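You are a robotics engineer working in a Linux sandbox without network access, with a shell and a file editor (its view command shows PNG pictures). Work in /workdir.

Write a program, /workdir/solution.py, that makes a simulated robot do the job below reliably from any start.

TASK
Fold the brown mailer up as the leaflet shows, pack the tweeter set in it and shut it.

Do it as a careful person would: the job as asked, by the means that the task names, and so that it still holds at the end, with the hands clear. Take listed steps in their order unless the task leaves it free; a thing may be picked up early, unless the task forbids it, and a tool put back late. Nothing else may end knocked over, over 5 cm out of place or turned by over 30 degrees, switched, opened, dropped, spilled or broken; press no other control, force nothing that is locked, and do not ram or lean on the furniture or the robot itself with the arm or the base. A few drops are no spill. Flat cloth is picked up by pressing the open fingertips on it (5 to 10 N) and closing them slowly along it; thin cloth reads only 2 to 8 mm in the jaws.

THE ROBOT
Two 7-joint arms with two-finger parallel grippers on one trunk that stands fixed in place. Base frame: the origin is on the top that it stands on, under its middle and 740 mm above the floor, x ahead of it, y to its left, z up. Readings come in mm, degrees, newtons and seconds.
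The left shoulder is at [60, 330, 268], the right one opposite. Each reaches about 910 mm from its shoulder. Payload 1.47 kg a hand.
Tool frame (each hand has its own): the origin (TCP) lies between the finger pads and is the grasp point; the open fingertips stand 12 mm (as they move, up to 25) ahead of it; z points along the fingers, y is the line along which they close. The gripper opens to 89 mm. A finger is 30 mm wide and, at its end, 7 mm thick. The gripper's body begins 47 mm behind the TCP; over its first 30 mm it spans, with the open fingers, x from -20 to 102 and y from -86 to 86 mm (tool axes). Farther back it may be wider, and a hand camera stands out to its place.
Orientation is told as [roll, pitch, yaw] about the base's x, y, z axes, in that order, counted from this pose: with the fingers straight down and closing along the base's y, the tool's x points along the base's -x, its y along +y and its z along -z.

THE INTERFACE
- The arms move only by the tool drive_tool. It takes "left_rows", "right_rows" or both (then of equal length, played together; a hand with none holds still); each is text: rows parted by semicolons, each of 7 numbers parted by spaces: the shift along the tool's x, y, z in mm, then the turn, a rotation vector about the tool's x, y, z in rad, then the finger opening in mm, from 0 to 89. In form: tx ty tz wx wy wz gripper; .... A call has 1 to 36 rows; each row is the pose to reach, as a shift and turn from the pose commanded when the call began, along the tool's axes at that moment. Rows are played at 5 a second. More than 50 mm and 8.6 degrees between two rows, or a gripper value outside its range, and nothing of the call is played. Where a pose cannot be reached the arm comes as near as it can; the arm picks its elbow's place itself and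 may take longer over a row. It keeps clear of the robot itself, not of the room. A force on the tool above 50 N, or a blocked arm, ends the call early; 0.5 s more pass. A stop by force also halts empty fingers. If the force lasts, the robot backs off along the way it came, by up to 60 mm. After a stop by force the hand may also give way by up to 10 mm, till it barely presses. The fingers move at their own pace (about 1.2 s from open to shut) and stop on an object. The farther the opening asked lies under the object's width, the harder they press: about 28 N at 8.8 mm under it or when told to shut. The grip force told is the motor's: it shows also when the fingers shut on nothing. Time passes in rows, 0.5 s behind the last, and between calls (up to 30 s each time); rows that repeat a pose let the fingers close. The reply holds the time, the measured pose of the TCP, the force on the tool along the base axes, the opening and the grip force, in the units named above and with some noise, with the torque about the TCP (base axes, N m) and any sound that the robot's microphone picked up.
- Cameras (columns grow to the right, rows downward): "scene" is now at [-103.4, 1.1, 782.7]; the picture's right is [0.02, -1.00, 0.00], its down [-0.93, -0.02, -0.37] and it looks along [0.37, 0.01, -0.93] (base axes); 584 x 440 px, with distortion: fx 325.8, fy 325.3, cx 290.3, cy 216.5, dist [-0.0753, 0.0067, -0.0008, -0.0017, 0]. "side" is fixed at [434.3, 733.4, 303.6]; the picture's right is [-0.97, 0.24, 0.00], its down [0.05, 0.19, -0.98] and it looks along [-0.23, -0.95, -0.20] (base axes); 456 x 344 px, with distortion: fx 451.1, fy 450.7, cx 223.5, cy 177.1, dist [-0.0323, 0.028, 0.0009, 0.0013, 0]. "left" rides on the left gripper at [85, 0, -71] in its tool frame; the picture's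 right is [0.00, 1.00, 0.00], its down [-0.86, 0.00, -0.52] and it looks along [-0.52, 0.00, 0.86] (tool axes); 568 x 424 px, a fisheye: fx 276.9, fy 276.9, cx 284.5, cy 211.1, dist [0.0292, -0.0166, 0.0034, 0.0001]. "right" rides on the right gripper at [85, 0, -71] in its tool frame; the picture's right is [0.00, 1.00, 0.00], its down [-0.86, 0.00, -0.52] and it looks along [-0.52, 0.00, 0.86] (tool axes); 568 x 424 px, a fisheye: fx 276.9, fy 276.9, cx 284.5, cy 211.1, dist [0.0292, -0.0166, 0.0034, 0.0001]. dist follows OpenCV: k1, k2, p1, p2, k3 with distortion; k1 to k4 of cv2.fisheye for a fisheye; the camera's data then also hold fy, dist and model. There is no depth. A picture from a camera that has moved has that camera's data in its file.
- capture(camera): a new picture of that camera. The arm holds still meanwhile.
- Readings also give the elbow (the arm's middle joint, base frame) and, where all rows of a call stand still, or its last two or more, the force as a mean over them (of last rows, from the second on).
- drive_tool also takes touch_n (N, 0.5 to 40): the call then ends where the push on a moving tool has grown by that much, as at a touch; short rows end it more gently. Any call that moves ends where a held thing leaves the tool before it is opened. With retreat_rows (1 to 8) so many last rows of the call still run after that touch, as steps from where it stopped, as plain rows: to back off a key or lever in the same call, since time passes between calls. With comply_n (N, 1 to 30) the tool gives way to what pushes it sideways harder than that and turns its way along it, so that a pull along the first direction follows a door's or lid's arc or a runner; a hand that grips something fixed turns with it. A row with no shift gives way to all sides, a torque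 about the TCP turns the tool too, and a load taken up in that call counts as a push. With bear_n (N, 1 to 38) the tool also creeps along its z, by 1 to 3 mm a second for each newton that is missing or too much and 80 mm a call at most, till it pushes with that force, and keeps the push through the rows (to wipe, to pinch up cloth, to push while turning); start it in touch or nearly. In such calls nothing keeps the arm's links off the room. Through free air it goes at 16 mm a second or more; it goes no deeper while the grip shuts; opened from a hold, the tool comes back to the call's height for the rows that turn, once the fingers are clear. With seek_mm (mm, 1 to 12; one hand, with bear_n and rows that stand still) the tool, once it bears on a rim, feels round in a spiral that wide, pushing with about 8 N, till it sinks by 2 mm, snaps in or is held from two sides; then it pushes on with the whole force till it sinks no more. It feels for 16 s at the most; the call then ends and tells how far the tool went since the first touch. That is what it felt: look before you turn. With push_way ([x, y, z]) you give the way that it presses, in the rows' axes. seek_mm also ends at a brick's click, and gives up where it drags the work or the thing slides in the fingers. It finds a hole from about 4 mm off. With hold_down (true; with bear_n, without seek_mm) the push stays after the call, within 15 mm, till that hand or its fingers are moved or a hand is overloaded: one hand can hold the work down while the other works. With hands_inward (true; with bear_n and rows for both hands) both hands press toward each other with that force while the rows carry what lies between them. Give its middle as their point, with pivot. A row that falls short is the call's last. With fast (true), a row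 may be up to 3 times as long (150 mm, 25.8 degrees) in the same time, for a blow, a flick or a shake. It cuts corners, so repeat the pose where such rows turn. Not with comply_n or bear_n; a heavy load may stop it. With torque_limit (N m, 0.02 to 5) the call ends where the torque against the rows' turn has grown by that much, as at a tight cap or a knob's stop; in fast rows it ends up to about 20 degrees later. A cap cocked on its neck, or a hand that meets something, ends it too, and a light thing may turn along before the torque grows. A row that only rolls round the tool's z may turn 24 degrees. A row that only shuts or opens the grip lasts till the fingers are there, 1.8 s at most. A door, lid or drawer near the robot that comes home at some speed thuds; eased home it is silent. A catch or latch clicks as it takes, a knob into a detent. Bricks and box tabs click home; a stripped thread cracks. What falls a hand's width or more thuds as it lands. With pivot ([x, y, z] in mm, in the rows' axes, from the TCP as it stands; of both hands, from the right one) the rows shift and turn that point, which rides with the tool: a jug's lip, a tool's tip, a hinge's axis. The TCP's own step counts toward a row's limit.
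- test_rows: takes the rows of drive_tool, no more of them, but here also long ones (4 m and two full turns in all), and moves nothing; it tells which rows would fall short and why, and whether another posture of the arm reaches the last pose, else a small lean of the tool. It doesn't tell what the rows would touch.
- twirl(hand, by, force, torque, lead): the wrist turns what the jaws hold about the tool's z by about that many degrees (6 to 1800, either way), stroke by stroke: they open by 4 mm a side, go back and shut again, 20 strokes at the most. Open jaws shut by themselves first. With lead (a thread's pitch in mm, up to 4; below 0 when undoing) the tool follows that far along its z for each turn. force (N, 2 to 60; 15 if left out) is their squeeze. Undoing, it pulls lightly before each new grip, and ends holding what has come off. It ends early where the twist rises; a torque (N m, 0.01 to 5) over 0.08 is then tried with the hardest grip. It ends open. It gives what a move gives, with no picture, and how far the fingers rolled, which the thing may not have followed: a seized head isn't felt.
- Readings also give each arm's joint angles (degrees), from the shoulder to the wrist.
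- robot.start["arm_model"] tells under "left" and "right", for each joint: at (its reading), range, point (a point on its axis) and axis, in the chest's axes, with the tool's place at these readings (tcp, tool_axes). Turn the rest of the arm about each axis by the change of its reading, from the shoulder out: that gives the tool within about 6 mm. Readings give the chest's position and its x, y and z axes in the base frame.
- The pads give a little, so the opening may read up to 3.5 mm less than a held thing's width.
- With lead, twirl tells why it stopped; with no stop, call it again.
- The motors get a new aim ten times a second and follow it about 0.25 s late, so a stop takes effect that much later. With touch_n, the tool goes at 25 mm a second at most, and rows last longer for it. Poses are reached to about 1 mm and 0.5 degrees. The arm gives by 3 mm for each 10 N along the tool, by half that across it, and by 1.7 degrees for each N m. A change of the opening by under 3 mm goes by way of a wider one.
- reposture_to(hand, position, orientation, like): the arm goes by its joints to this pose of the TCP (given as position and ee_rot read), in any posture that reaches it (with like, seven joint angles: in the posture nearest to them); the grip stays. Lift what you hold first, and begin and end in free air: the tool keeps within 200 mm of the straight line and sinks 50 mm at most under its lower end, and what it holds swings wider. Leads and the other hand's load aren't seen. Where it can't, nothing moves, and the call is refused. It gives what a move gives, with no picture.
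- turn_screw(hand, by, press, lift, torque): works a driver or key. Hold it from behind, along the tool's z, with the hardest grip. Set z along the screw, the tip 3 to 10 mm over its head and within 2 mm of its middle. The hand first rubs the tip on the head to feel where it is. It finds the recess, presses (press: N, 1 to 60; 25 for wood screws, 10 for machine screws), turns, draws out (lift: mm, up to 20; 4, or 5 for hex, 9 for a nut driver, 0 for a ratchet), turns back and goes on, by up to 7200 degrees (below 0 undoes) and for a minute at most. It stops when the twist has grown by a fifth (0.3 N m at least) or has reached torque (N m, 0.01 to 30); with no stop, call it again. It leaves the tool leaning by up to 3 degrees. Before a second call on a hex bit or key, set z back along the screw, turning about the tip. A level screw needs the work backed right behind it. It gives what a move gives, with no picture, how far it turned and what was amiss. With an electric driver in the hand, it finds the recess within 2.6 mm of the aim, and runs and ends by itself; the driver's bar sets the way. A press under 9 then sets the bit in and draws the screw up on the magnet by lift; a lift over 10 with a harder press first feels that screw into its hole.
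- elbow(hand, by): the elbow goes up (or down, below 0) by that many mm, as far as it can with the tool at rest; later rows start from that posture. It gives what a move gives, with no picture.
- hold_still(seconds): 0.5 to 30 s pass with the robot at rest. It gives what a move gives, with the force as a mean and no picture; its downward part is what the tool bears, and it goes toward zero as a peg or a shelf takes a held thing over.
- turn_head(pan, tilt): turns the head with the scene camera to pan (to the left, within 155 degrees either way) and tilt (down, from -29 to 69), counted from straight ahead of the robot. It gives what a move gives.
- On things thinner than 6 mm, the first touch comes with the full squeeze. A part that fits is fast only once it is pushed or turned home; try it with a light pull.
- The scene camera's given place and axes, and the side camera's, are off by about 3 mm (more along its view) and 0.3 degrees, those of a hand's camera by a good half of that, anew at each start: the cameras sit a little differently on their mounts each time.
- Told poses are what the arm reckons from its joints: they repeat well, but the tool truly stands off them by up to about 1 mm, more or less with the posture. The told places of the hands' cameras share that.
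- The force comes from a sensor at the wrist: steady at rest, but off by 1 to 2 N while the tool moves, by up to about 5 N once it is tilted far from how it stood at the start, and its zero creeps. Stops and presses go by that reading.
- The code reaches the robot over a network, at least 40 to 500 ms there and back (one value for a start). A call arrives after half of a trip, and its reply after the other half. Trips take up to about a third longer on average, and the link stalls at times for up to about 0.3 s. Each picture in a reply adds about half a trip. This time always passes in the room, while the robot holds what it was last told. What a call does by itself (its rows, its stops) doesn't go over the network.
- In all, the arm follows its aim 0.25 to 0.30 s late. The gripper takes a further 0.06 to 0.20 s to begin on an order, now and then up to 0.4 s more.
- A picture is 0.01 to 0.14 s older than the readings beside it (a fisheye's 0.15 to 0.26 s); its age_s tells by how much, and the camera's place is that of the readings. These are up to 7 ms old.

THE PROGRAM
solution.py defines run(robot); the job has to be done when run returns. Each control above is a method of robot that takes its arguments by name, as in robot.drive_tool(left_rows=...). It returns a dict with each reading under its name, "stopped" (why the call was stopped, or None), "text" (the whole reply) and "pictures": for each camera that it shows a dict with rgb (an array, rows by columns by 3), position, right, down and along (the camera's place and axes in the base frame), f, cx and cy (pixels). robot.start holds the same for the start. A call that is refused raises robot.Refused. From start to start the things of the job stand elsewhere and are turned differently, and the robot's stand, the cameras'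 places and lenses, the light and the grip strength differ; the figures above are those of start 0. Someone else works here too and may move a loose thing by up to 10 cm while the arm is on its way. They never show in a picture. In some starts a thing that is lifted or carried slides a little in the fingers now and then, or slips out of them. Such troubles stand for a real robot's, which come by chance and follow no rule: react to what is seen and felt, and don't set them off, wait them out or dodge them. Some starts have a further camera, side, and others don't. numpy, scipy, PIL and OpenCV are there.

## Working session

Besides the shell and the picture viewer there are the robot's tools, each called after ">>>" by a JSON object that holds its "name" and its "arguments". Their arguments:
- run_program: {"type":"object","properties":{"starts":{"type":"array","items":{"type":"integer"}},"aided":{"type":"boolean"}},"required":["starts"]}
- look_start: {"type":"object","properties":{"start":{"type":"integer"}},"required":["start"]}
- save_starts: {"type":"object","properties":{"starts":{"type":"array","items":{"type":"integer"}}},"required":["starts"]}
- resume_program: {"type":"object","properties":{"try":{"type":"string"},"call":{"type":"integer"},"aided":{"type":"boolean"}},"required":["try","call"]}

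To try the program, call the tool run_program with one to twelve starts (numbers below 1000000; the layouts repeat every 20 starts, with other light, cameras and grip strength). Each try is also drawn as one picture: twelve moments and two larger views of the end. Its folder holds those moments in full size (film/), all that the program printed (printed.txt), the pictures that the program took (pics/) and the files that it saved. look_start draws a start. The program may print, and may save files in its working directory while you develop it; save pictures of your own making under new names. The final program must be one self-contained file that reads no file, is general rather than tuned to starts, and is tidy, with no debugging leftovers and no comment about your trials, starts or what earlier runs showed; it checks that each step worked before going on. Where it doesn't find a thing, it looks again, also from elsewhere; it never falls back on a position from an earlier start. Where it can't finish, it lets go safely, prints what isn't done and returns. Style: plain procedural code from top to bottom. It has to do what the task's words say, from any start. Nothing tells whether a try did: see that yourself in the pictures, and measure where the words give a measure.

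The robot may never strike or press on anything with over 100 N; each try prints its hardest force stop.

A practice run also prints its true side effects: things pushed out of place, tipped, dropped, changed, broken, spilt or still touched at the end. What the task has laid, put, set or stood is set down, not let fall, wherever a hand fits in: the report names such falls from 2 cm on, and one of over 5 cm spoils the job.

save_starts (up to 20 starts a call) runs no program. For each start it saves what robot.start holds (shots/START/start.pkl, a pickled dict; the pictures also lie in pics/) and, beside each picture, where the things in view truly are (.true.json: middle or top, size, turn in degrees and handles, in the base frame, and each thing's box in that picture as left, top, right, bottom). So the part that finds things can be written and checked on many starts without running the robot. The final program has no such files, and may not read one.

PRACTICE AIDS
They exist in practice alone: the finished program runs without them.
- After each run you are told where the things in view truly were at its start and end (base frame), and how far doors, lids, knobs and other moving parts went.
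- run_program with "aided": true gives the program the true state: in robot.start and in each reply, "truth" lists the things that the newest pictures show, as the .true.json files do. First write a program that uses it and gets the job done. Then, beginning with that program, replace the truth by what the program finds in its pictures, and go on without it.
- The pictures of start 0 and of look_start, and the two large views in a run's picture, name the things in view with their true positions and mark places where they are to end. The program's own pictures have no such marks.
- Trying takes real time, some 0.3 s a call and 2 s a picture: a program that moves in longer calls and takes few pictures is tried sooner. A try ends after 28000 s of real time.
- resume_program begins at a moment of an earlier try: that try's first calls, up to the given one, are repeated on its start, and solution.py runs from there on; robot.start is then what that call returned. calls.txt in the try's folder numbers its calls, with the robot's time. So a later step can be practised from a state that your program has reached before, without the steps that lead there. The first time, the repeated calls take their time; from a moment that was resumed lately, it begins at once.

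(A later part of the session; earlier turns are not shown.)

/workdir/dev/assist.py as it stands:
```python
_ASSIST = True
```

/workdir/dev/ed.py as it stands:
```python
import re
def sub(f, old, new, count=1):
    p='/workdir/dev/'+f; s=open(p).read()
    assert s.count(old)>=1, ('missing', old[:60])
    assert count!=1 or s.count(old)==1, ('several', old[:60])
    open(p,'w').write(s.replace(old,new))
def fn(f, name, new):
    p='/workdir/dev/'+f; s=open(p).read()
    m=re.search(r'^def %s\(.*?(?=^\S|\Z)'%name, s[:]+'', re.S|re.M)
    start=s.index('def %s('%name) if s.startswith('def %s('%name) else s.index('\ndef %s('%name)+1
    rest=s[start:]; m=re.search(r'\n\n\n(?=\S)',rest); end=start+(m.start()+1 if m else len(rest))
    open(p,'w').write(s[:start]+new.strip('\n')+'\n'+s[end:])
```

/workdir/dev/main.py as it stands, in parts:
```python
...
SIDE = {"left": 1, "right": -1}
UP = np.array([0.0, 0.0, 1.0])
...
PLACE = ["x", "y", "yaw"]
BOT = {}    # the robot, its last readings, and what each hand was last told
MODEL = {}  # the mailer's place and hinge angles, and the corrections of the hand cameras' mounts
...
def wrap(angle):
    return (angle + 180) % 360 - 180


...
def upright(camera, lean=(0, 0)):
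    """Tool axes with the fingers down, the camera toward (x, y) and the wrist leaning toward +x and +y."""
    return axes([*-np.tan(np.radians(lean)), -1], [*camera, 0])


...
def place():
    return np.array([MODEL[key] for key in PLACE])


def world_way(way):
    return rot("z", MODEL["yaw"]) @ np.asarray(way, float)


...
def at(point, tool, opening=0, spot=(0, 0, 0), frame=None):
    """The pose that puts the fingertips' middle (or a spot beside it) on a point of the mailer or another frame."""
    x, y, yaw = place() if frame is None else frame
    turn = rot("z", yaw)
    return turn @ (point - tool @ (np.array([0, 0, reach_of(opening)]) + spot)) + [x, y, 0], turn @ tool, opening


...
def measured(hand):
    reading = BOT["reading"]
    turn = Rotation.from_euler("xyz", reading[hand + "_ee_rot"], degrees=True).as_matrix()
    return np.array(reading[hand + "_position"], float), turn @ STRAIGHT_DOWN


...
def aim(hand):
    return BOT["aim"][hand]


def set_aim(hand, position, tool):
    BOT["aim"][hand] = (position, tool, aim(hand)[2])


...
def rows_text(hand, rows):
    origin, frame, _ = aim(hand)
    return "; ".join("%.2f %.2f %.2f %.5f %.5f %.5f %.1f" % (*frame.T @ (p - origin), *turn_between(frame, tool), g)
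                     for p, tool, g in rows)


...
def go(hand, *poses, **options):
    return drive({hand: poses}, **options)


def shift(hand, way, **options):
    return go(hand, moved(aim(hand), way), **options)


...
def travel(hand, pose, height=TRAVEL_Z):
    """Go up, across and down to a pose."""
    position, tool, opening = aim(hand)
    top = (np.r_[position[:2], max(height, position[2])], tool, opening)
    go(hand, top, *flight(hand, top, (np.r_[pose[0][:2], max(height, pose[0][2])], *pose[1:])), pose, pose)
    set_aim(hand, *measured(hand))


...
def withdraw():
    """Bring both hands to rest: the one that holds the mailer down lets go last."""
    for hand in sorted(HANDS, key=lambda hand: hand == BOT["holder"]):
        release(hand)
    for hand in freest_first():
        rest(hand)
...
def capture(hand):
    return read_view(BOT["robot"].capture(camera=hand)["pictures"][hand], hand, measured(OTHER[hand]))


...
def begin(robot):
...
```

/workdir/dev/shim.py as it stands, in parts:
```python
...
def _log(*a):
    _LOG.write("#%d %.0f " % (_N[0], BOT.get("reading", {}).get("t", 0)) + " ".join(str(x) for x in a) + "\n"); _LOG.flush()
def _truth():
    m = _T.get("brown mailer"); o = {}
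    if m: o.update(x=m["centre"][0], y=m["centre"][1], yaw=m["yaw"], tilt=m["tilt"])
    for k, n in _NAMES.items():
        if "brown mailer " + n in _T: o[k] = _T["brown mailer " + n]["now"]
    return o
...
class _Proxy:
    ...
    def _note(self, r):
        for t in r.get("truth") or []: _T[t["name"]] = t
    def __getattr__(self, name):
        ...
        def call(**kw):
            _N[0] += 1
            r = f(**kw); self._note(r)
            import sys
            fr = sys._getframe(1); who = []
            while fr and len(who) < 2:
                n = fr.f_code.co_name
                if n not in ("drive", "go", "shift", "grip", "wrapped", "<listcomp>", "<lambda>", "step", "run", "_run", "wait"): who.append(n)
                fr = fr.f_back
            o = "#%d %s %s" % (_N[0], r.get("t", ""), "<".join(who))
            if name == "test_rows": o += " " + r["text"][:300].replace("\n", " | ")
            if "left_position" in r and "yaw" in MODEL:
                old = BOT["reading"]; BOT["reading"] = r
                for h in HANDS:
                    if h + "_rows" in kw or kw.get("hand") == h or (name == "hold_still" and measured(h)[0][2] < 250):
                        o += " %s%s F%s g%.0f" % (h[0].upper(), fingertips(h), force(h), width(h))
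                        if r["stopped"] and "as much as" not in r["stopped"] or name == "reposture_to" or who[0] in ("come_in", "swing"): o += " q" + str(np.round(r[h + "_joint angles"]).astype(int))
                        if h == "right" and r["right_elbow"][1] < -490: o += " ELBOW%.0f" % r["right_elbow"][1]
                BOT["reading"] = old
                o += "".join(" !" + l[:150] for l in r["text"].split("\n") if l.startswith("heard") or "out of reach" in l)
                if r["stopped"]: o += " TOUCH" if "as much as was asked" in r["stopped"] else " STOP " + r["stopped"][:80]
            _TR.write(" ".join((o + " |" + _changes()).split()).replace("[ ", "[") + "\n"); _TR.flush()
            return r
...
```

>>> {"name": "resume_program", "arguments": {"try": "056_start3", "call": 169, "aided": true}}

```text
start 3: the program ran to its end; ended at 454 s after 32 calls; force stops 3, the hardest at 65 N; side effects: none; picture: runs/057_start3/film.png
truly, at the start (base frame, mm): brown mailer middle [140.0, -47.0, 2.0], turned 106.0 degrees; tweeter set middle [186.0, 316.0, 19.0], turned -46.0 degrees; brown mailer inside top [136.0, -48.0, 3.0], turned 106.0 degrees; brown mailer left front ear middle [252.0, -139.0, 2.0], turned to -0.0 degrees (shut 90.0, open 0.0); brown mailer left inner wall middle [191.0, -223.0, 2.0], turned to 0.0 degrees (shut 90.0, open 0.0); brown mailer left wall top middle [183.0, -195.0, 2.0], turned to 0.0 degrees (shut 90.0, open 0.0); brown mailer left outer wall middle [175.0, -167.0, 2.0], turned to -0.0 degrees (shut 90.0, open 0.0); brown mailer right front ear middle [185.0, 91.0, 2.0], turned to -0.0 degrees (shut 90.0, open 0.0)
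truly, at the end (base frame, mm): brown mailer middle [198.0, -85.0, 2.0], turned 23.0 degrees; tweeter set middle [240.0, 345.0, 19.0], turned 0.0 degrees; brown mailer inside top [196.0, -81.0, 3.0], turned 23.0 degrees; brown mailer front wall middle [230.0, -161.0, 2.0], turned to 0.0 degrees (shut 90.0, open 0.0); brown mailer right front ear middle [340.0, -114.0, 2.0], turned to 0.3 degrees (shut 90.0, open 0.0); brown mailer right lid wing middle [231.0, 109.0, 2.0], turned to 0.1 degrees (shut 90.0, open 0.0); brown mailer left front ear middle [119.0, -206.0, 2.0], turned to 0.2 degrees (shut 90.0, open 0.0); brown mailer tuck flap middle [104.0, 139.0, 2.0], turned to 0.1 degrees (shut 90.0, open 0.0); brown mailer right outer wall middle [313.0, -36.0, 2.0], turned to 0.3 degrees (shut 90.0, open 0.0); brown mailer right back ear middle [276.0, 37.0, 2.0], turned to 0.2 degrees (shut 90.0, open 0.0); brown mailer left outer wall middle [82.0, -133.0, 2.0], turned to 0.0 degrees (shut 90.0, open 0.0); brown mailer right wall top middle [340.0, -25.0, 2.0], turned to 0.4 degrees (shut 90.0, open 0.0); brown mailer lid middle [134.0, 67.0, 2.0], turned to 0.0 degrees (shut 90.0, open 0.0); brown mailer right inner wall middle [367.0, -13.0, 2.0], turned to 0.1 degrees (shut 90.0, open 0.0); brown mailer left wall top middle [55.0, -145.0, 2.0], turned to -0.1 degrees (shut 90.0, open 0.0); brown mailer left inner wall middle [28.0, -156.0, 2.0], turned to 0.1 degrees (shut 90.0, open 0.0)
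truly, parts that move: brown mailer left front ear turns from 90 (shut) to 0 (open) degrees: -0 at the start, -0.1 to 0.2 on the way, 0.2 at the end; brown mailer left inner wall turns from 90 (shut) to 0 (open) degrees: 0 at the start, 0 to 0.1 on the way, 0.1 at the end; brown mailer left wall top turns from 90 (shut) to 0 (open) degrees: 0 at the start, -0.1 to 0.1 on the way, -0.1 at the end; brown mailer left outer wall turns from 90 (shut) to 0 (open) degrees: -0 at the start, -0 to 0.1 on the way, 0 at the end; brown mailer right front ear turns from 90 (shut) to 0 (open) degrees: -0 at the start, -0.3 to 0.3 on the way, 0.3 at the end; brown mailer right inner wall turns from 90 (shut) to 0 (open) degrees: 0 at the start, 0 to 0.1 on the way, 0.1 at the end; brown mailer right wall top turns from 90 (shut) to 0 (open) degrees: 0 at the start, 0 to 0.4 on the way, 0.4 at the end; brown mailer right outer wall turns from 90 (shut) to 0 (open) degrees: -0 at the start, -0.4 to 0.3 on the way, 0.3 at the end
raising the tuck flap: the hold on the mailer failed; trying again
raising the tuck flap: the right hand met something on its way in; trying again
raising the tuck flap: the right hand met something on its way in; trying again
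Not done: raising the tuck flap, and what follows it.
```

```bash
cd /workdir && python3 - <<'E'
import sys; sys.path.insert(0,'/workdir/dev')
from ed import *
sub('shim.py','''            _N[0] += 1
            r = f(**kw); self._note(r)''','''            try: r = f(**kw)
            except self.Refused as e:
                _TR.write("#%d REFUSED %s %s\\n" % (_N[0], name, str(e)[:150])); raise
            _N[0] += 1; self._note(r)''')
E
dev/mk dev/assist.py
```

```text
(no output)
```

>>> {"name": "run_program", "arguments": {"starts": [3], "aided": true}}

```text
start 3: the program ran to its end; ended at 531 s after 255 calls; force stops 0; side effects: none; picture: runs/058_start3/film.png
truly, at the start (base frame, mm): brown mailer middle [140.0, -47.0, 2.0], turned 106.0 degrees; tweeter set middle [186.0, 316.0, 19.0], turned -46.0 degrees; brown mailer inside top [136.0, -48.0, 3.0], turned 106.0 degrees; brown mailer left front ear middle [252.0, -139.0, 2.0], turned to -0.0 degrees (shut 90.0, open 0.0); brown mailer left inner wall middle [191.0, -223.0, 2.0], turned to 0.0 degrees (shut 90.0, open 0.0); brown mailer left wall top middle [183.0, -195.0, 2.0], turned to 0.0 degrees (shut 90.0, open 0.0); brown mailer left outer wall middle [175.0, -167.0, 2.0], turned to -0.0 degrees (shut 90.0, open 0.0); brown mailer right front ear middle [185.0, 91.0, 2.0], turned to -0.0 degrees (shut 90.0, open 0.0)
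truly, at the end (base frame, mm): brown mailer middle [213.0, -194.0, 47.0], turned -13.0 degrees; tweeter set middle [239.0, 345.0, 19.0], turned 0.0 degrees; brown mailer inside top [214.0, -191.0, 45.0], turned -13.0 degrees; brown mailer right front ear middle [323.0, -239.0, 116.0], turned to -24.7 degrees (shut 90.0, open 0.0); brown mailer front wall middle [210.0, -207.0, 108.0], turned to 90.5 degrees (shut 90.0, open 0.0); brown mailer right outer wall middle [335.0, -222.0, 47.0], turned to -0.2 degrees (shut 90.0, open 0.0); brown mailer right wall top middle [364.0, -229.0, 47.0], turned to -0.1 degrees (shut 90.0, open 0.0); brown mailer right inner wall middle [393.0, -235.0, 47.0], turned to 0.3 degrees (shut 90.0, open 0.0); brown mailer left front ear middle [94.0, -187.0, 115.0], turned to -23.0 degrees (shut 90.0, open 0.0); brown mailer right back ear middle [343.0, -163.0, 2.0], turned to 0.2 degrees (shut 90.0, open 0.0); brown mailer back wall middle [227.0, -135.0, 2.0], turned to 52.9 degrees (shut 90.0, open 0.0); brown mailer left outer wall middle [91.0, -167.0, 47.0], turned to -0.0 degrees (shut 90.0, open 0.0); brown mailer right lid wing middle [348.0, -78.0, 2.0], turned to -1.0 degrees (shut 90.0, open 0.0); brown mailer left wall top middle [62.0, -160.0, 47.0], turned to 0.1 degrees (shut 90.0, open 0.0); brown mailer lid middle [245.0, -56.0, 2.0], turned to 0.7 degrees (shut 90.0, open 0.0); brown mailer left inner wall middle [34.0, -154.0, 47.0], turned to -0.0 degrees (shut 90.0, open 0.0)
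truly, parts that move: brown mailer left front ear turns from 90 (shut) to 0 (open) degrees: -0 at the start, -54.8 to 0.1 on the way, -23 at the end; brown mailer left inner wall turns from 90 (shut) to 0 (open) degrees: 0 at the start, 0 to 0 on the way, -0 at the end; brown mailer left wall top turns from 90 (shut) to 0 (open) degrees: 0 at the start, 0 to 0.1 on the way, 0.1 at the end; brown mailer left outer wall turns from 90 (shut) to 0 (open) degrees: -0 at the start, -0 to 0.3 on the way, -0 at the end; brown mailer right front ear turns from 90 (shut) to 0 (open) degrees: -0 at the start, -54.8 to -0 on the way, -24.7 at the end; brown mailer left back ear turns from 90 (shut) to 0 (open) degrees: 0 at the start, 0 to 0.2 on the way, 0.2 at the end; brown mailer front wall turns from 90 (shut) to 0 (open) degrees: 0 at the start, -0.2 to 153.5 on the way, 90.5 at the end; brown mailer left lid wing turns from 90 (shut) to 0 (open) degrees: 0 at the start, 0 to 0.2 on the way, 0.2 at the end
bringing the blank within reach: a finger got onto the blank; trying again
bringing the blank within reach: a finger got onto the blank; trying again
bringing the blank within reach: the fingers caught on the table; trying again
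raising the back wall: the left hand fell 99 mm short; trying again
^^
    return umr_minimum(a, axis, None, out, keepdims, initial, where)
ValueError: zero-size array to reduction operation minimum which has no identity
```

```bash
cd /workdir; cut -c1-200 runs/058_start3/log.txt | tail -n +7 | head -40; grep -E "slide_blank|feel_table" runs/058_start3/trace.txt | cut -c1-170 | sed 's/slide_blank<set_out//; s/feel_table<slide_blank/feel/' | head -70; dev/tr 058_start3 228 255 260
```

```text
#24 45 blank q [0.9] 0.2s model [141.3 -47.2 105.9] err [ 1.3 -0.2 -0.1]
#24 45 == STEP 2 bringing the blank within reach
#24 45 cage ((('ear', 1), (-1, 4, 0)), (('back', -1), (1, 27, 0))) to [253.  -35.   42.4] 0.8s
#43 82 PRINT bringing the blank within reach: a finger got onto the blank; trying again
#52 101 blank q [0.93] 0.1s model [150.   -1.   91.6] err [ 1.  -0.  -0.4]
#52 101 cage ((('back', 1), (1, 15, -30)), (('ear', -1), (1, 27, 0))) to [208. -90.   0.] 0.6s
#76 149 PRINT bringing the blank within reach: a finger got onto the blank; trying again
#86 171 blank q [0.89] 0.2s model [178.5 -47.2  46.3] err [0.5 0.8 0.3]
#86 171 cage ((('back', 1), (1, 4, 0)), (('front', -1), (1, 27, 30))) to [ 208. -145.    0.] 0.7s
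#109 217 PRINT bringing the blank within reach: the fingers caught on the table; trying again
#120 240 blank q [0.81] 0.2s model [ 193.4 -110.5   17.5] err [ 0.4 -0.5  0.5]
#120 240 cage ((('back', 1), (1, 4, 0)), (('front', -1), (1, 27, 30))) to [ 208. -145.    0.] 0.7s
#144 296 blank q [0.8] 0.2s model [ 205.9 -146.     0.8] err [-0.1 -1.  -0.2]
#146 296 blank q [0.79] 0.2s model [ 205.9 -146.4    0.8] err [-0.1 -1.4 -0.2]
#160 339 calib q [0.94] 0.8s model [ 204.7 -143.7    0.6] err [-1.3  1.3 -0.4]
#160 339 [ 1.  -0.2  2.6  1.1  1.1  1.3 -1.2 -1.1 -0.9  1.1  0.6 -2.2]
#160 339 == STEP 3 folding the front wall up
#168 355 fitR q [0.94] 0.1s model [ 205.2 -144.8    0.5] err [-1.8  0.2 -0.5]
#193 408 fitLR q [0.97] 0.6s model [ 202.3 -140.2   -0.1] err [-1.7  0.8 -0.1] FW=94/91
#193 408 == STEP 4 raising the tuck flap
#202 426 fitL q [1.0] 0.1s model [ 202.8 -139.6   -0. ] err [-1.2  0.4 -0. ]
#227 471 fitLR q [0.98] 0.5s model [ 201.5 -144.5    1.1] err [-1.5  0.5  0.1] FW=94/91 TF=49/58
#227 471 == STEP 5 raising the back wall
#236 488 fitL q [0.99] 0.1s model [ 201.9 -144.1    1.4] err [-1.1  0.9  0.4] TF=50/58
#244 513 PRINT raising the back wall: the left hand fell 99 mm short; trying again
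#255 530 fitLR q [0.31, 0.31] 1.1s model [ 172.  -119.9  -13. ] err [-41.   74.1  -0. ] FW=101/90 BW=88/53 LID=28/1 TF=25/-1 rfe=-4/-25
#255 530 ASSIST
#255 530 019, in bring_to
    hand = max(("right", "left"), key=steps_in_reach)
  File "solution.py", line 1013, in steps_in_reach
    return np.argmin(np.append(elbow_room(hand, front_pose(hand, 0, (0, 0, 0)), frames, SHUT_HAND), 0) > 0)
                               ~~~~~~~~~~^^^^^^^^^^^^^^^^^^^^^^^^^^^^^^^^^^^^^^^^^^^^^^^^^^^^^^^^^
  File "solution.py", line 713, in elbow_room
    room = np.minimum(room, (np.hypot(x[..., low] - post_x, y[..., low] - post_y) - balls[low, 3]).min(-1) - radius - 8)
                            ~~~~~~~~~~~~~~~~~~~~~~~~~~~~~~~~~~~~~~~~~~~~~~~~~~~~~~~~~~~~~~~~~~~~~~~~~~^^^^
    return umr_minimum(a, axis, None, out, keepdims, initial, where)
ValueError: zero-size array to reduction operation minimum which has no identity

#25 49.4 travel<slide_blank L[142.7 -119.3 46.3] F[0. 0.4 0.1] g50 |
#26 55.1 travel<slide_blank R[-171.9 80.7 51.4] F[-0.8 0.4 -0.4] g0 |
#27 within_reach<slide_blank every row is in reach |
#28 56.8  L[142.8 -120.4 8.5] F[-0.2 0.2 0.2] g50 R[-172.2 81.1 15. ] F[-0.3 0.5 -0.5] g0 |
#29 58.8 feel L[142.8 -120. 1.3] F[-0.1 0. 0.9] g50 TOUCH |
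#30 59.6 feel L[142.6 -120.2 2.3] F[-0.2 0.1 0.1] g50 |
#31 61.8 feel R[-171.8 81.4 6.8] F[-0.6 0.5 0.2] g0 TOUCH |
#32 62.7 feel R[-171.8 81.4 6.8] F[-0.7 0.5 0.1] g0 |
#33 64.4  L[134.9 -107.2 2.5] F[-0.1 0.4 0.1] g50 R[-161.9 70.9 7.5] F[-0.5 0.5 -0.7] g0 |
#34 67.0  L[114.7 -141.4 3.1] F[-1. 0.1 0.1] g50 R[-151.5 79.4 8. ] F[-0.4 0.3 -0.2] g0 TOUCH | M=152,-46,98
#35 70.3  L[80.6 -185.2 2.5] F[-0. 0.2 0.3] g50 R[-132.2 87. 8.1] F[-0.5 0.5 -0.4] g0 | M=148,-34,96
#36 71.5 feel L[80.8 -184.9 1.5] F[-0.3 0.2 0.5] g50 TOUCH |
#37 72.3 feel L[80.8 -184.8 2.4] F[0. 0.1 0.1] g50 |
#38 73.5 feel R[-132.4 87.1 8.1] F[-0.2 0.6 -0.7] g0 TOUCH | M=148,-33,96
#39 74.4 feel R[-132.4 87.1 8.1] F[-0.3 0.5 -0.9] g0 |
#40 79.1  L[14.1 -242.2 2.4] F[-0. 0.2 0. ] g50 R[-85.4 86.5 9.2] F[-2. 1.2 3.9] g0 | M=149,-1,92
#41 80.3 feel L[13.6 -242.3 -0.6] F[-0. 0.3 -0.1] g50 |
#42 81.2 feel L[13.9 -242.5 1.4] F[-0.1 0.3 0. ] g50 |
#43 82.4 feel R[-85.1 86.2 9.5] F[-0.8 0.4 1.7] g0 TOUCH | M=149,0,92
#53 107.2 travel<slide_blank L[176.3 61. 170.9] F[-0.6 0.2 0.4] g0 |
#54 108.9 travel<slide_blank L[175.7 75. 49.4] F[-0.6 -0.3 0.4] g0 |
#55 114.3 travel<slide_blank R[-196.3 -126.5 201. ] F[-0.2 0. -0.3] g49 |
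#56 118.0 travel<slide_blank R[-140.5 -117.5 51.6] F[-0.3 -0.2 -0.4] g49 |
#57 within_reach<slide_blank every row is in reach |
#58 119.8  L[177.2 75.4 11.4] F[-0.6 0. 0.3] g0 R[-141.9 -118.5 15.3] F[-0.1 0.1 -0.2] g49 |
#59 121.8 feel L[176.1 74.8 3.9] F[-0.6 -0.3 0.5] g0 TOUCH |
#60 122.7 feel L[176.1 74.8 3.9] F[-0.5 -0.1 0.3] g0 |
#61 124.8 feel R[-141.3 -118.3 7.4] F[-0.1 0. 0.3] g50 TOUCH |
#62 125.7 feel R[-141.6 -118.4 7.3] F[0.3 -0.1 0.1] g49 |
#63 127.4  L[166.2 64.6 4.2] F[-0.4 0.1 0. ] g0 R[-134.6 -106.4 7.2] F[-0.2 -0.5 -0.6] g49 |
#64 130.7  L[162.2 12.4 4.1] F[0.3 -0. 0.6] g0 R[-170.6 -78.6 7.8] F[-0.4 0. -0.5] g50 TOUCH | M=160,-15,77
#65 133.4  L[154.6 -18.5 4.4] F[-0.1 0.3 0.1] g0 R[-187.4 -59.1 8.5] F[-0.3 -0.6 0.3] g50 | M=165,-23,69
#66 134.6 feel L[154.7 -18.5 3.8] F[-0.3 -0.1 0.1] g0 TOUCH |
#67 135.4 feel L[154.7 -18.5 3.8] F[-0.3 -0.2 0.2] g0 |
#68 136.7 feel R[-187.4 -59.5 7.2] F[-0.2 -0.3 -0.3] g49 TOUCH | M=164,-23,69
#69 137.5 feel R[-187.2 -59.4 8.4] F[-0.2 0. -0.8] g49 |
#70 140.1  L[142.2 -52.1 4.2] F[1.3 -0.3 0.6] g0 R[-201.6 -36.9 7.9] F[-2.5 0.3 0.3] g50 TOUCH | M=169,-32,60
#71 141.9  L[136.9 -63.3 4.1] F[1.4 -0.3 -0.2] g0 R[-205.5 -28.7 7.8] F[-1.7 0.1 -0.2] g50 TOUCH | M=171,-36,57
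#72 144.4  L[122.3 -88.8 4. ] F[2.4 -1. 0.1] g0 R[-212.7 -10.9 8.1] F[-3. 0.8 0.3] g50 TOUCH | M=175,-43,49
#73 145.8  L[114.4 -100.2 4.8] F[4.7 -1.3 -0.4] g0 R[-214.4 -3.9 9.1] F[-5.4 0.4 2.5] g50 | M=178,-47,46
#74 147.1 feel L[114. -100.1 4.2] F[2.2 -1. 0.1] g0 TOUCH |
#75 148.0 feel L[113.4 -100.3 4.8] F[2.5 -1.2 -0.3] g0 | M=178,-48,46
#76 149.1 feel R[-214.7 -3.7 9.6] F[-1.6 0.1 0.7] g50 TOUCH |
#87 177.4 travel<slide_blank L[191.2 90.1 176.4] F[-0.8 0.2 0.1] g0 |
#88 179.6 travel<slide_blank L[172.4 82.1 46.2] F[-0.6 -0.3 0. ] g0 |
#89 184.7 travel<slide_blank R[-103.5 -113.2 190.7] F[-0.3 -0.4 -0.7] g0 |
#90 187.8 travel<slide_blank R[-165.9 -85. 51. ] F[-0.1 -0.5 -0.8] g0 |
#91 within_reach<slide_blank every row is in reach |
#92 189.2  L[173.3 81.9 8.7] F[-0.3 -0.3 -0.1] g0 R[-165.6 -83.6 15.4] F[-0.2 -0.3 -0.7] g0 |
#93 191.2 feel L[173.1 81.8 1.1] F[-0.3 -0.1 0.5] g0 TOUCH |
#94 192.1 feel L[173.1 81.8 1.1] F[-0.2 -0.2 0.2] g0 |
#95 194.3 feel R[-165.6 -83.5 7. ] F[0.1 -0.6 -0.1] g0 TOUCH |
#96 195.1 feel R[-165.6 -83.5 6.9] F[-0. -0.4 -0.3] g0 |
#97 196.8  L[162.6 71.3 1.4] F[-0.6 -0.5 -0.2] g0 R[-155.2 -73.2 7.3] F[-0. -0.1 -0.8] g0 | M=178,-47,47
#98 198.5  L[163. 57.2 1.3] F[-0.7 -0.3 0.6] g0 R[-162.4 -71. 7. ] F[-0.4 -0.3 -0.7] g0 TOUCH | M=181,-54,43
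#99 200.8  L[162.4 29.9 2.2] F[-0.4 -0.4 -0.1] g0 R[-174.3 -65. 8.1] F[-0.4 -0.2 -0.8] g0 TOUCH | M=184,-66,38
#100 203.4  L[159.6 4. 1.9] F[-0.6 -0.3 0. ] g0 R[-183.9 -60.3 8.6] F[-0.3 -0.3 -0.8] g0 TOUCH | M=186,-76,33
#101 204.9  L[158.4 -3.7 2.7] F[-1.1 0.1 1.1] g0 R[-186.5 -58.4 8.5] F[-0.4 -0.3 -0.7] g0 | M=187,-79,31
#102 206.1 feel L[158.3 -4.2 1.1] F[-0.5 0.2 0.7] g0 TOUCH |
#103 207.0 feel L[158.3 -4.4 1.1] F[-0.5 -0.2 0.1] g0 |
#104 208.2 feel R[-186.4 -57.9 7.6] F[-0.3 -0.4 -1. ] g0 TOUCH | M=188,-79,31
#105 209.0 feel R[-186.4 -58.3 8.4] F[-0.4 -0.2 -0.8] g0 |
#106 211.2  L[152.8 -31. 1.4] F[-0.5 -0.6 0.4] g0 R[-193.6 -52.2 8.7] F[-0.6 -0.3 0.3] g0 TOUCH | M=190,-92,25
#107 212.7  L[151.1 -36.8 1.7] F[-0.5 -0.5 0. ] g0 R[-196.2 -50.7 8.4] F[-0.2 -0.2 -0.6] g0 TOUCH | M=190,-95,25
#108 215.4  L[142.9 -65.2 2.5] F[-1.2 -0.6 1.9] g0 R[-200.9 -45.5 9.7] F[-0.8 -0.3 -0.4] g0 TOUCH | M=193,-107,19
#109 217.3  L[141. -72.1 2.8] F[-0.8 -0.6 -0.2] g0 R[-203.8 -41.9 9.8] F[-0.4 -0.6 -0.6] g0 TOUCH | M=193,-110,17
#121 247.0 travel<slide_blank L[187.1 152.7 189. ] F[-0.3 -1. -0.3] g0 |
#122 249.9 travel<slide_blank L[173. 81.3 46.3] F[-0.2 -0.9 -0.1] g0 |
#123 255.2 travel<slide_blank R[-125.9 -80.1 179.5] F[-0.3 -0.5 -0.8] g0 |
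#124 257.5 travel<slide_blank R[-165.8 -84.1 52.5] F[-0.1 -0.7 -0.8] g0 |
#228 475.3 travel<come_in R[77.9 -13.7 59.8] F[-0.8 -0.5 -0.2] g0 |
#229 478.0 come_in<hold_down R[78.4 -15.7 13.2] F[-0.3 -0.5 -0.3] g0 q[-20 16 43 140 7 58 110] |
#230 479.8 hold_down<raise_back R[78.7 -15.5 6.5] F[-0.4 -0.8 1.2] g0 TOUCH |
#231 481.5 bear<hold_down R[78.6 -15.5 5. ] F[-2.3 -0.6 9.9] g0 |
#232 483.2 bear<hold_down R[78.7 -15.6 4.6] F[-2. -0.4 16.9] g0 |
#233 484.8 bear<hold_down R[78.7 -15.6 4.5] F[-2.5 0.8 23.3] g0 |
#234 486.5 bear<hold_down R[79. -15.4 4.3] F[-0.5 -2.4 25.3] g0 |
#235 488.2 bear<hold_down R[79. -15.5 4.4] F[-1. 0.8 25.2] g0 |
#236 capture<look |
#237 494.7 travel<come_in L[-35.4 250.5 59.5] F[-0.3 0.2 -0.4] g44 |
#238 497.4 come_in<raise_back L[-34.4 229. 20. ] F[0.1 0.2 -0.3] g44 q[101 -69 -103 174 -84 40 82] |
#239 499.3 pinch<raise_back L[-34.7 227.5 18.8] F[0.5 -2.6 -0.2] g3 | TF=61
#240 504.4 swing<raise_back L[-34.9 17.7 178.5] F[-2.6 2.4 -2.3] g3 q[164 -51 -81 124 -41 62 103] | M=203,-146,2 BW=100 LID=7 TF=-27 rw=-3
#241 505.6 raise_back<fold_up R[74.4 -17.7 20.3] F[-0.9 -2.2 -1.8] g0 | M=207,-161,2 BW=95 TF=-22 rw=-11
#242 507.9 raise_back<fold_up R[224. -218.2 150.6] F[-0.5 -0.4 -0.3] g0 | M=206,-162,1 rw=-1
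#243 511.8 swing<raise_back L[-32.6 -16. 173.7] F[0.5 -0. 2.1] g3 q[176 -44 -91 115 -34 63 99] !left hand out of reach, approached as far as the arm can: row 7 (row 7: the arm would meet the other arm; short by 13.0 mm and 2.0 degrees) STOP stopped in row 8 (l
#244 512.6 raise_back<fold_up L[-32.7 -15.6 173.8] F[0.7 -0.3 2.3] g3 !left hand out of reach, approached as far as the arm can: row 1 (row 1: joint 1 at its end (1 is at the shoulder); short by 4.0 mm and 5.0 degrees) |
#245 514.6 release<withdraw L[-33.1 -15.5 173.4] F[0.5 0.1 0.1] g30 | M=205,-208,-7 tilt4 BW=84 LID=4 TF=-6 lfe=-18
#246 515.5 release<withdraw L[-33.1 -15.6 173.5] F[0.7 0.2 -0.1] g30 !left hand out of reach, approached as far as the arm can: row 1 (row 1: joint 1 at its end (1 is at the shoulder); short by 6.0 mm and 0.0 degrees) | M=205,-208,-7 tilt5
#247 516.7 release<withdraw L[-26.8 -12.5 197.7] F[0.5 -0.2 -0.2] g30 | M=208,-212,-11 tilt16 BW=70 rfe=-26
#248 518.0 release<withdraw L[-27.4 -12.7 248.3] F[0.3 -0.4 -0.1] g30 | M=208,-213,-12 tilt20 BW=67 LID=2 TF=-2
#249 519.3 release<withdraw R[238.3 -219.3 171.7] F[-0.3 -0.2 -0.3] g0 |
#250 520.6 release<withdraw R[238.5 -219.4 251.5] F[-0.3 -0.3 -0.6] g0 | lfe=-20
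#251 524.7 travel<rest L[109.7 431.4 266.5] F[0.6 -0.7 -0.3] g89 | M=213,-194,-13 tilt53 BW=53 LID=1 TF=-1 lfe=-23
#252 527.6 reposture<rest L[109.3 431.4 268.1] F[0.3 -0.6 -0.4] g89 q[-29 -54 26 146 20 87 75] |
#253 530.2 travel<rest R[94.3 -148. 267.3] F[-0. -0.5 -0.4] g88 |
#254 capture<look |
#255 capture<look |
```

```bash
cd /workdir; for r in 056_start3 057_start3 058_start3; do stat -c '%y %n' runs/$r/solution.py runs/$r/log.txt runs/$r/film.png | cut -c12-19,36-; done; ls -l --time-style=full-iso runs/058_start3/state_* runs/056_start3/state_* | cut -c30-; ls runs/058_start3/pics | wc -l; ls runs/058_start3/pics | head; uptime
```

```text
02:43:49 runs/056_start3/solution.py
02:56:26 runs/056_start3/log.txt
00:00:00 runs/056_start3/film.png
03:02:25 runs/057_start3/solution.py
03:10:32 runs/057_start3/log.txt
00:00:00 runs/057_start3/film.png
03:11:31 runs/058_start3/solution.py
03:23:16 runs/058_start3/log.txt
00:00:00 runs/058_start3/film.png
2 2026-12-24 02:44:13.054519686 +0000 runs/056_start3/state_01.pkl
2 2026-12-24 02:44:46.216222880 +0000 runs/056_start3/state_02.pkl
2 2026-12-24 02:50:28.119524401 +0000 runs/056_start3/state_03.pkl
2 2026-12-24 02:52:13.944895603 +0000 runs/056_start3/state_04.pkl
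2 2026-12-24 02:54:55.236835509 +0000 runs/056_start3/state_05.pkl
8 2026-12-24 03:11:57.566792974 +0000 runs/058_start3/state_01.pkl
8 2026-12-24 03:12:28.183313749 +0000 runs/058_start3/state_02.pkl
8 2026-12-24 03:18:33.300553836 +0000 runs/058_start3/state_03.pkl
8 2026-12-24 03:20:12.792263926 +0000 runs/058_start3/state_04.pkl
8 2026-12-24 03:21:46.273027854 +0000 runs/058_start3/state_05.pkl
70
000_left.json
000_left.png
000_right.json
000_right.png
000_scene.json
000_scene.png
000_side.json
000_side.png
005_left.json
005_left.png
 03:26:09 up  9:31,  0 users,  load average: 0.01, 0.02, 0.00
```

```bash
cd /workdir && for r in 052_start0 052_start3 052_start15 052_start19 053_start3 055_start3 047_start7 046_start7; do echo $r $(stat -c '%y' runs/$r/solution.py runs/$r/log.txt runs/$r/printed.txt 2>/dev/null| cut -c12-19) $(tail -1 runs/$r/calls.txt) $(ls runs/$r/pics | wc -l); done; nproc; ps aux --sort=-%cpu | head -5 | cut -c1-150
```

```text
052_start0 02:09:35 02:18:07 02:09:36 166 332.3 s drive_tool 54
052_start3 02:09:37 02:13:55 02:13:55 89 161.3 s drive_tool 30
052_start15 02:09:35 02:17:08 02:09:35 143 294.7 s drive_tool 50
052_start19 02:09:34 02:13:39 02:13:39 91 172.4 s capture 46
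053_start3 02:23:11 02:25:13 02:25:13 57 94.1 s drive_tool 6
055_start3 02:30:30 02:31:13 02:31:13 57 96.1 s drive_tool 2
047_start7 00:58:15 01:03:15 00:58:15 426 779.0 s capture 2
046_start7 00:55:16 00:56:28 00:55:16 367 660.0 s drive_tool 8
2
USER       PID %CPU %MEM    VSZ   RSS TTY      STAT START   TIME COMMAND
agent     8207  4.7  0.0   5856  3036 ?        S    03:26   0:00 bash /dev/fd/3
root         1  0.1  0.3  65996 13640 ?        S<Ll Dec23   1:08 /process_api --firecracker-init --addr 0.0.0.0:2024 --max-ws-buffer-size 32768 --bloc
root      8103  0.0  0.0      0     0 ?        I    03:10   0:00 [kworker/1:1-events_power_efficient]
```

```bash
cd /workdir && cat > dev/x3.py <<'E'
def run(robot):
    begin(_Proxy(robot)); BOT["robot"].capture(camera="scene")
    def truth():
        MODEL.update({k: v for k, v in _truth().items() if k in PLACE})
    truth()
    hand = "right" if MODEL["y"] < 0 else "left"
    withdraw()
    first = True
    for name, cam, lean, g, n, mm in (("up", (1,0), (0,0), 0, 5, 10), ("narrow30", (1,0), (30,0), 0, 5, 10), ("narrow30 slow", (1,0), (30,0), 0, 5, 3), ("narrow12", (1,0), (12,0), 0, 5, 10),
                                  ("narrow30 open", (1,0), (30,0), 30, 5, 10), ("back30", (0,-SIDE[hand]*-1), (30,0), 0, 5, 10), ("narrow30 12N", (1,0), (30,0), 0, 12, 10)):
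        for way in ((0, 50 * SIDE[hand] * -1), (0, 50 * SIDE[hand]), ) + (((40, 0), (-40, 0)) if name == "narrow30" else ()):
            truth(); c = place()[:2] + world_way([0, 45, 0])[:2]
            tool = upright(cam, lean)
            pose = lambda p, z: at([*p, z + 15 * abs(tool[2, 0]) + 7 * abs(tool[2, 1])], tool, g, frame=(0, 0, 0))
            if first: travel(hand, pose(c, 30)); first = False
            go(hand, pose(c, 20), pose(c, 7))
            go(hand, pose(c, -2), mm=2, touch_n=2)
            before = place(); p0 = aim(hand)
            k = int(np.linalg.norm(way) / mm)
            rows = [p0] * 4 + [(p0[0] + np.r_[way, 0] * u, p0[1], g) for u in np.arange(1, k + 1) / k]
            BOT["reading"] = r = BOT["robot"].drive_tool(**{hand + "_rows": rows_text(hand, rows)}, bear_n=n, push_way=[float(v) for v in tool.T @ -UP])
            set_aim(hand, measured(hand)[0], tool); truth()
            _log(name, way, "hand", (measured(hand)[0] - p0[0]), "blank", place()[:2] + world_way([0, 45, 0])[:2] - c, wrap(place()[2] - before[2]), np.array(r[hand + "_wrist_force"]), (r["stopped"] or "")[:70])
            shift(hand, 20 * UP)
E
dev/mk dev/x3.py
```

```text
(no output)
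```

>>> {"name": "run_program", "arguments": {"starts": [7], "aided": true}}

```text
start 7: the program ran to its end; ended at 123 s after 70 calls; force stops 1, the hardest at 50 N; side effects: none; picture: runs/059_start7/film.png
truly, at the start (base frame, mm): brown mailer middle [246.0, -151.0, 2.0], turned 79.0 degrees; tweeter set middle [205.0, 242.0, 19.0], turned 65.0 degrees; brown mailer inside top [242.0, -150.0, 3.0], turned 79.0 degrees; brown mailer right inner wall middle [280.0, 30.0, 2.0], turned to 0.0 degrees (shut 90.0, open 0.0); brown mailer left front ear middle [305.0, -283.0, 2.0], turned to -0.0 degrees (shut 90.0, open 0.0); brown mailer right wall top middle [275.0, 1.0, 2.0], turned to 0.0 degrees (shut 90.0, open 0.0); brown mailer right front ear middle [349.0, -48.0, 2.0], turned to -0.0 degrees (shut 90.0, open 0.0); brown mailer right outer wall middle [269.0, -28.0, 2.0], turned to -0.0 degrees (shut 90.0, open 0.0); brown mailer front wall middle [328.0, -166.0, 2.0], turned to 0.0 degrees (shut 90.0, open 0.0); brown mailer left wall top middle [218.0, -303.0, 2.0], turned to 0.0 degrees (shut 90.0, open 0.0); brown mailer left outer wall middle [224.0, -274.0, 2.0], turned to -0.0 degrees (shut 90.0, open 0.0); brown mailer left inner wall middle [213.0, -332.0, 2.0], turned to 0.0 degrees (shut 90.0, open 0.0); brown mailer right back ear middle [188.0, -18.0, 2.0], turned to 0.0 degrees (shut 90.0, open 0.0); brown mailer left back ear middle [144.0, -254.0, 2.0], turned to 0.0 degrees (shut 90.0, open 0.0); brown mailer right lid wing middle [103.0, -16.0, 2.0], turned to 0.0 degrees (shut 90.0, open 0.0); brown mailer back wall middle [165.0, -136.0, 2.0], turned to -0.0 degrees (shut 90.0, open 0.0)
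truly, at the end (base frame, mm): brown mailer middle [248.0, -150.0, 2.0], turned 79.0 degrees; tweeter set middle [205.0, 242.0, 19.0], turned 65.0 degrees; brown mailer inside top [244.0, -150.0, 3.0], turned 79.0 degrees; brown mailer back wall middle [166.0, -134.0, 2.0], turned to 0.0 degrees (shut 90.0, open 0.0); brown mailer left outer wall middle [223.0, -273.0, 2.0], turned to 0.2 degrees (shut 90.0, open 0.0); brown mailer left back ear middle [144.0, -252.0, 2.0], turned to 0.2 degrees (shut 90.0, open 0.0); brown mailer front wall middle [329.0, -166.0, 2.0], turned to 0.1 degrees (shut 90.0, open 0.0); brown mailer lid middle [86.0, -118.0, 2.0], turned to -0.0 degrees (shut 90.0, open 0.0); brown mailer left wall top middle [217.0, -302.0, 2.0], turned to 0.0 degrees (shut 90.0, open 0.0); brown mailer left front ear middle [304.0, -284.0, 2.0], turned to -0.0 degrees (shut 90.0, open 0.0); brown mailer right outer wall middle [272.0, -28.0, 2.0], turned to 0.1 degrees (shut 90.0, open 0.0); brown mailer right back ear middle [191.0, -17.0, 2.0], turned to 0.0 degrees (shut 90.0, open 0.0); brown mailer left lid wing middle [64.0, -222.0, 2.0], turned to 0.1 degrees (shut 90.0, open 0.0); brown mailer left inner wall middle [212.0, -331.0, 2.0], turned to 0.0 degrees (shut 90.0, open 0.0); brown mailer right wall top middle [278.0, 2.0, 2.0], turned to 0.0 degrees (shut 90.0, open 0.0); brown mailer right front ear middle [351.0, -49.0, 2.0], turned to 0.2 degrees (shut 90.0, open 0.0)
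truly, parts that move: brown mailer right inner wall turns from 90 (shut) to 0 (open) degrees: 0 at the start, 0 to 0 on the way, 0 at the end; brown mailer left front ear turns from 90 (shut) to 0 (open) degrees: -0 at the start, -0 to -0 on the way, -0 at the end; brown mailer right wall top turns from 90 (shut) to 0 (open) degrees: 0 at the start, 0 to 0 on the way, 0 at the end; brown mailer right front ear turns from 90 (shut) to 0 (open) degrees: -0 at the start, -0 to 0.2 on the way, 0.2 at the end; brown mailer right outer wall turns from 90 (shut) to 0 (open) degrees: -0 at the start, -0 to 0.3 on the way, 0.1 at the end; brown mailer front wall turns from 90 (shut) to 0 (open) degrees: 0 at the start, 0 to 0.1 on the way, 0.1 at the end; brown mailer left wall top turns from 90 (shut) to 0 (open) degrees: 0 at the start, 0 to 0 on the way, 0 at the end; brown mailer left outer wall turns from 90 (shut) to 0 (open) degrees: -0 at the start, -0 to 0.2 on the way, 0.2 at the end
```

```bash
cd /workdir && cat runs/059_start7/log.txt
```

```text
#9 29 up (0, 50) hand [-0.4  3.2  0.1] blank [0. 0.] 0.0 [-0.1 -0.1  0.4] stopped in row 6 (right hand): the force on the tool passed its limit 
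#13 34 up (0, -50) hand [  0.4 -38.5  -0.5] blank [ 2. -7.] 0.0 [-0.7  2.3  5.9] 
#17 40 narrow30 (0, 50) hand [ 0.3 48.8 -0.1] blank [-1.1 23.2] 1.0 [ 0.2 -2.3  4.1] 
#21 46 narrow30 (0, -50) hand [ -0.6 -50.3  -0.1] blank [  0.1 -17.2] -1.0 [-0.1  1.4  3.5] 
#25 51 narrow30 (40, 0) hand [40.2  0.  -0.4] blank [16.  0.] 0.0 [-1.6 -1.2  3.7] 
#29 56 narrow30 (-40, 0) hand [-39.7   0.7  -0.9] blank [-15.   2.] 0.0 [ 1.9 -0.2  4.8] 
#33 64 narrow30 slow (0, 50) hand [-0.1 48.8 -0. ] blank [-2.1 25.2] 1.0 [ 0.7 -2.1  3.9] 
#37 72 narrow30 slow (0, -50) hand [ -0.4 -49.8  -0.3] blank [  1.1 -22.2] -1.0 [0.2 1.3 3.9] 
#41 78 narrow12 (0, 50) hand [ 0.7 50.5 -0.1] blank [ 1. 16.] 0.0 [ 0.6 -2.   3.9] 
#45 84 narrow12 (0, -50) hand [ -1.7 -49.9  -0.2] blank [  2. -19.] 0.0 [0.3 1.5 3.9] 
#49 90 narrow30 open (0, 50) hand [ 2.2 50.7 -0. ] blank [-0.1 16.2] 1.0 [ 0.3 -0.4  2.1] 
#53 96 narrow30 open (0, -50) hand [ -1.4 -50.8  -0. ] blank [  1.1 -18.2] -1.0 [1.  1.1 3.4] 
#57 103 back30 (0, 50) hand [ 0.7 50.6 -0.1] blank [-3. 24.] 0.0 [ 0.5 -1.6  2.3] 
#61 109 back30 (0, -50) hand [ -0.9 -50.5  -0.3] blank [  0. -23.] 0.0 [0.8 1.7 4.3] 
#65 117 narrow30 12N (0, 50) hand [ 1.4 49.7 -0.3] blank [ 0. 29.] 0.0 [ 1.2 -4.3  9.6] 
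#69 122 narrow30 12N (0, -50) hand [  0.6 -48.4  -0.4] blank [  1. -26.] 0.0 [-0.4  3.6 11.4] 
```

```bash
cd /workdir && cat dev/t6.py; ls shots | tr '\n' ' '; ls runs/052_start15 | head -30 | tr '\n' ' '
```

```text
import sys,pickle,json,time; sys.path.insert(0,'dev')
import main as m, numpy as np
np.set_printoptions(suppress=True,precision=0,linewidth=200)
EDGE={19:280,**{k:330 for k in (1,2,3,10,12,13)},15:600,16:600}
for s in range(20):
    st=pickle.load(open('shots/%d/start.pkl'%s,'rb'))
    class R: start=st
    m.begin(R)
    T={t['name']:t for t in json.load(open('shots/%d/pics/000_scene.true.json'%s))['things']}['brown mailer']
    m.MODEL.update(x=T['centre'][0],y=T['centre'][1],yaw=T['yaw']); m.ROOM['taken']=np.zeros_like(m.ROOM['free']); m.ROOM['far edge']=EDGE.get(s,375)
    if s in(15,16):
        g=m.table_grid(10); m.ROOM['taken']=((g[...,0]>355)&(g[...,1]>-65))|(np.hypot(g[...,0]-435,g[...,1]+270)<55)
    o='%d %s'%(s,m.place()); t0=time.time()
    for i in range(5):
        if m.stands_at(m.FLAT_STATION): break
        try: c,e=m.plan_cage([])
        except m.Unfinished: o+=' FAIL'; break
        o+=' | '+' '.join('%s%d%s'%(*a,str(st).replace(' ','')) for a,st in c)+' %s'%e; m.MODEL.update(zip(m.PLACE,e))
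    print(o,'%.1fs'%(time.time()-t0))
0 1 10 11 12 13 14 15 16 17 18 19 2 3 4 5 6 7 8 9 calls.txt film film.png log.txt pics printed.txt solution.py trace.txt view_004.pkl view_005.pkl view_012.pkl view_013.pkl view_020.pkl view_036.pkl view_037.pkl view_038.pkl view_039.pkl view_065.pkl view_066.pkl view_092.pkl view_093.pkl view_120.pkl view_121.pkl view_122.pkl view_123.pkl view_127.pkl view_130.pkl view_137.pkl view_140.pkl 
```

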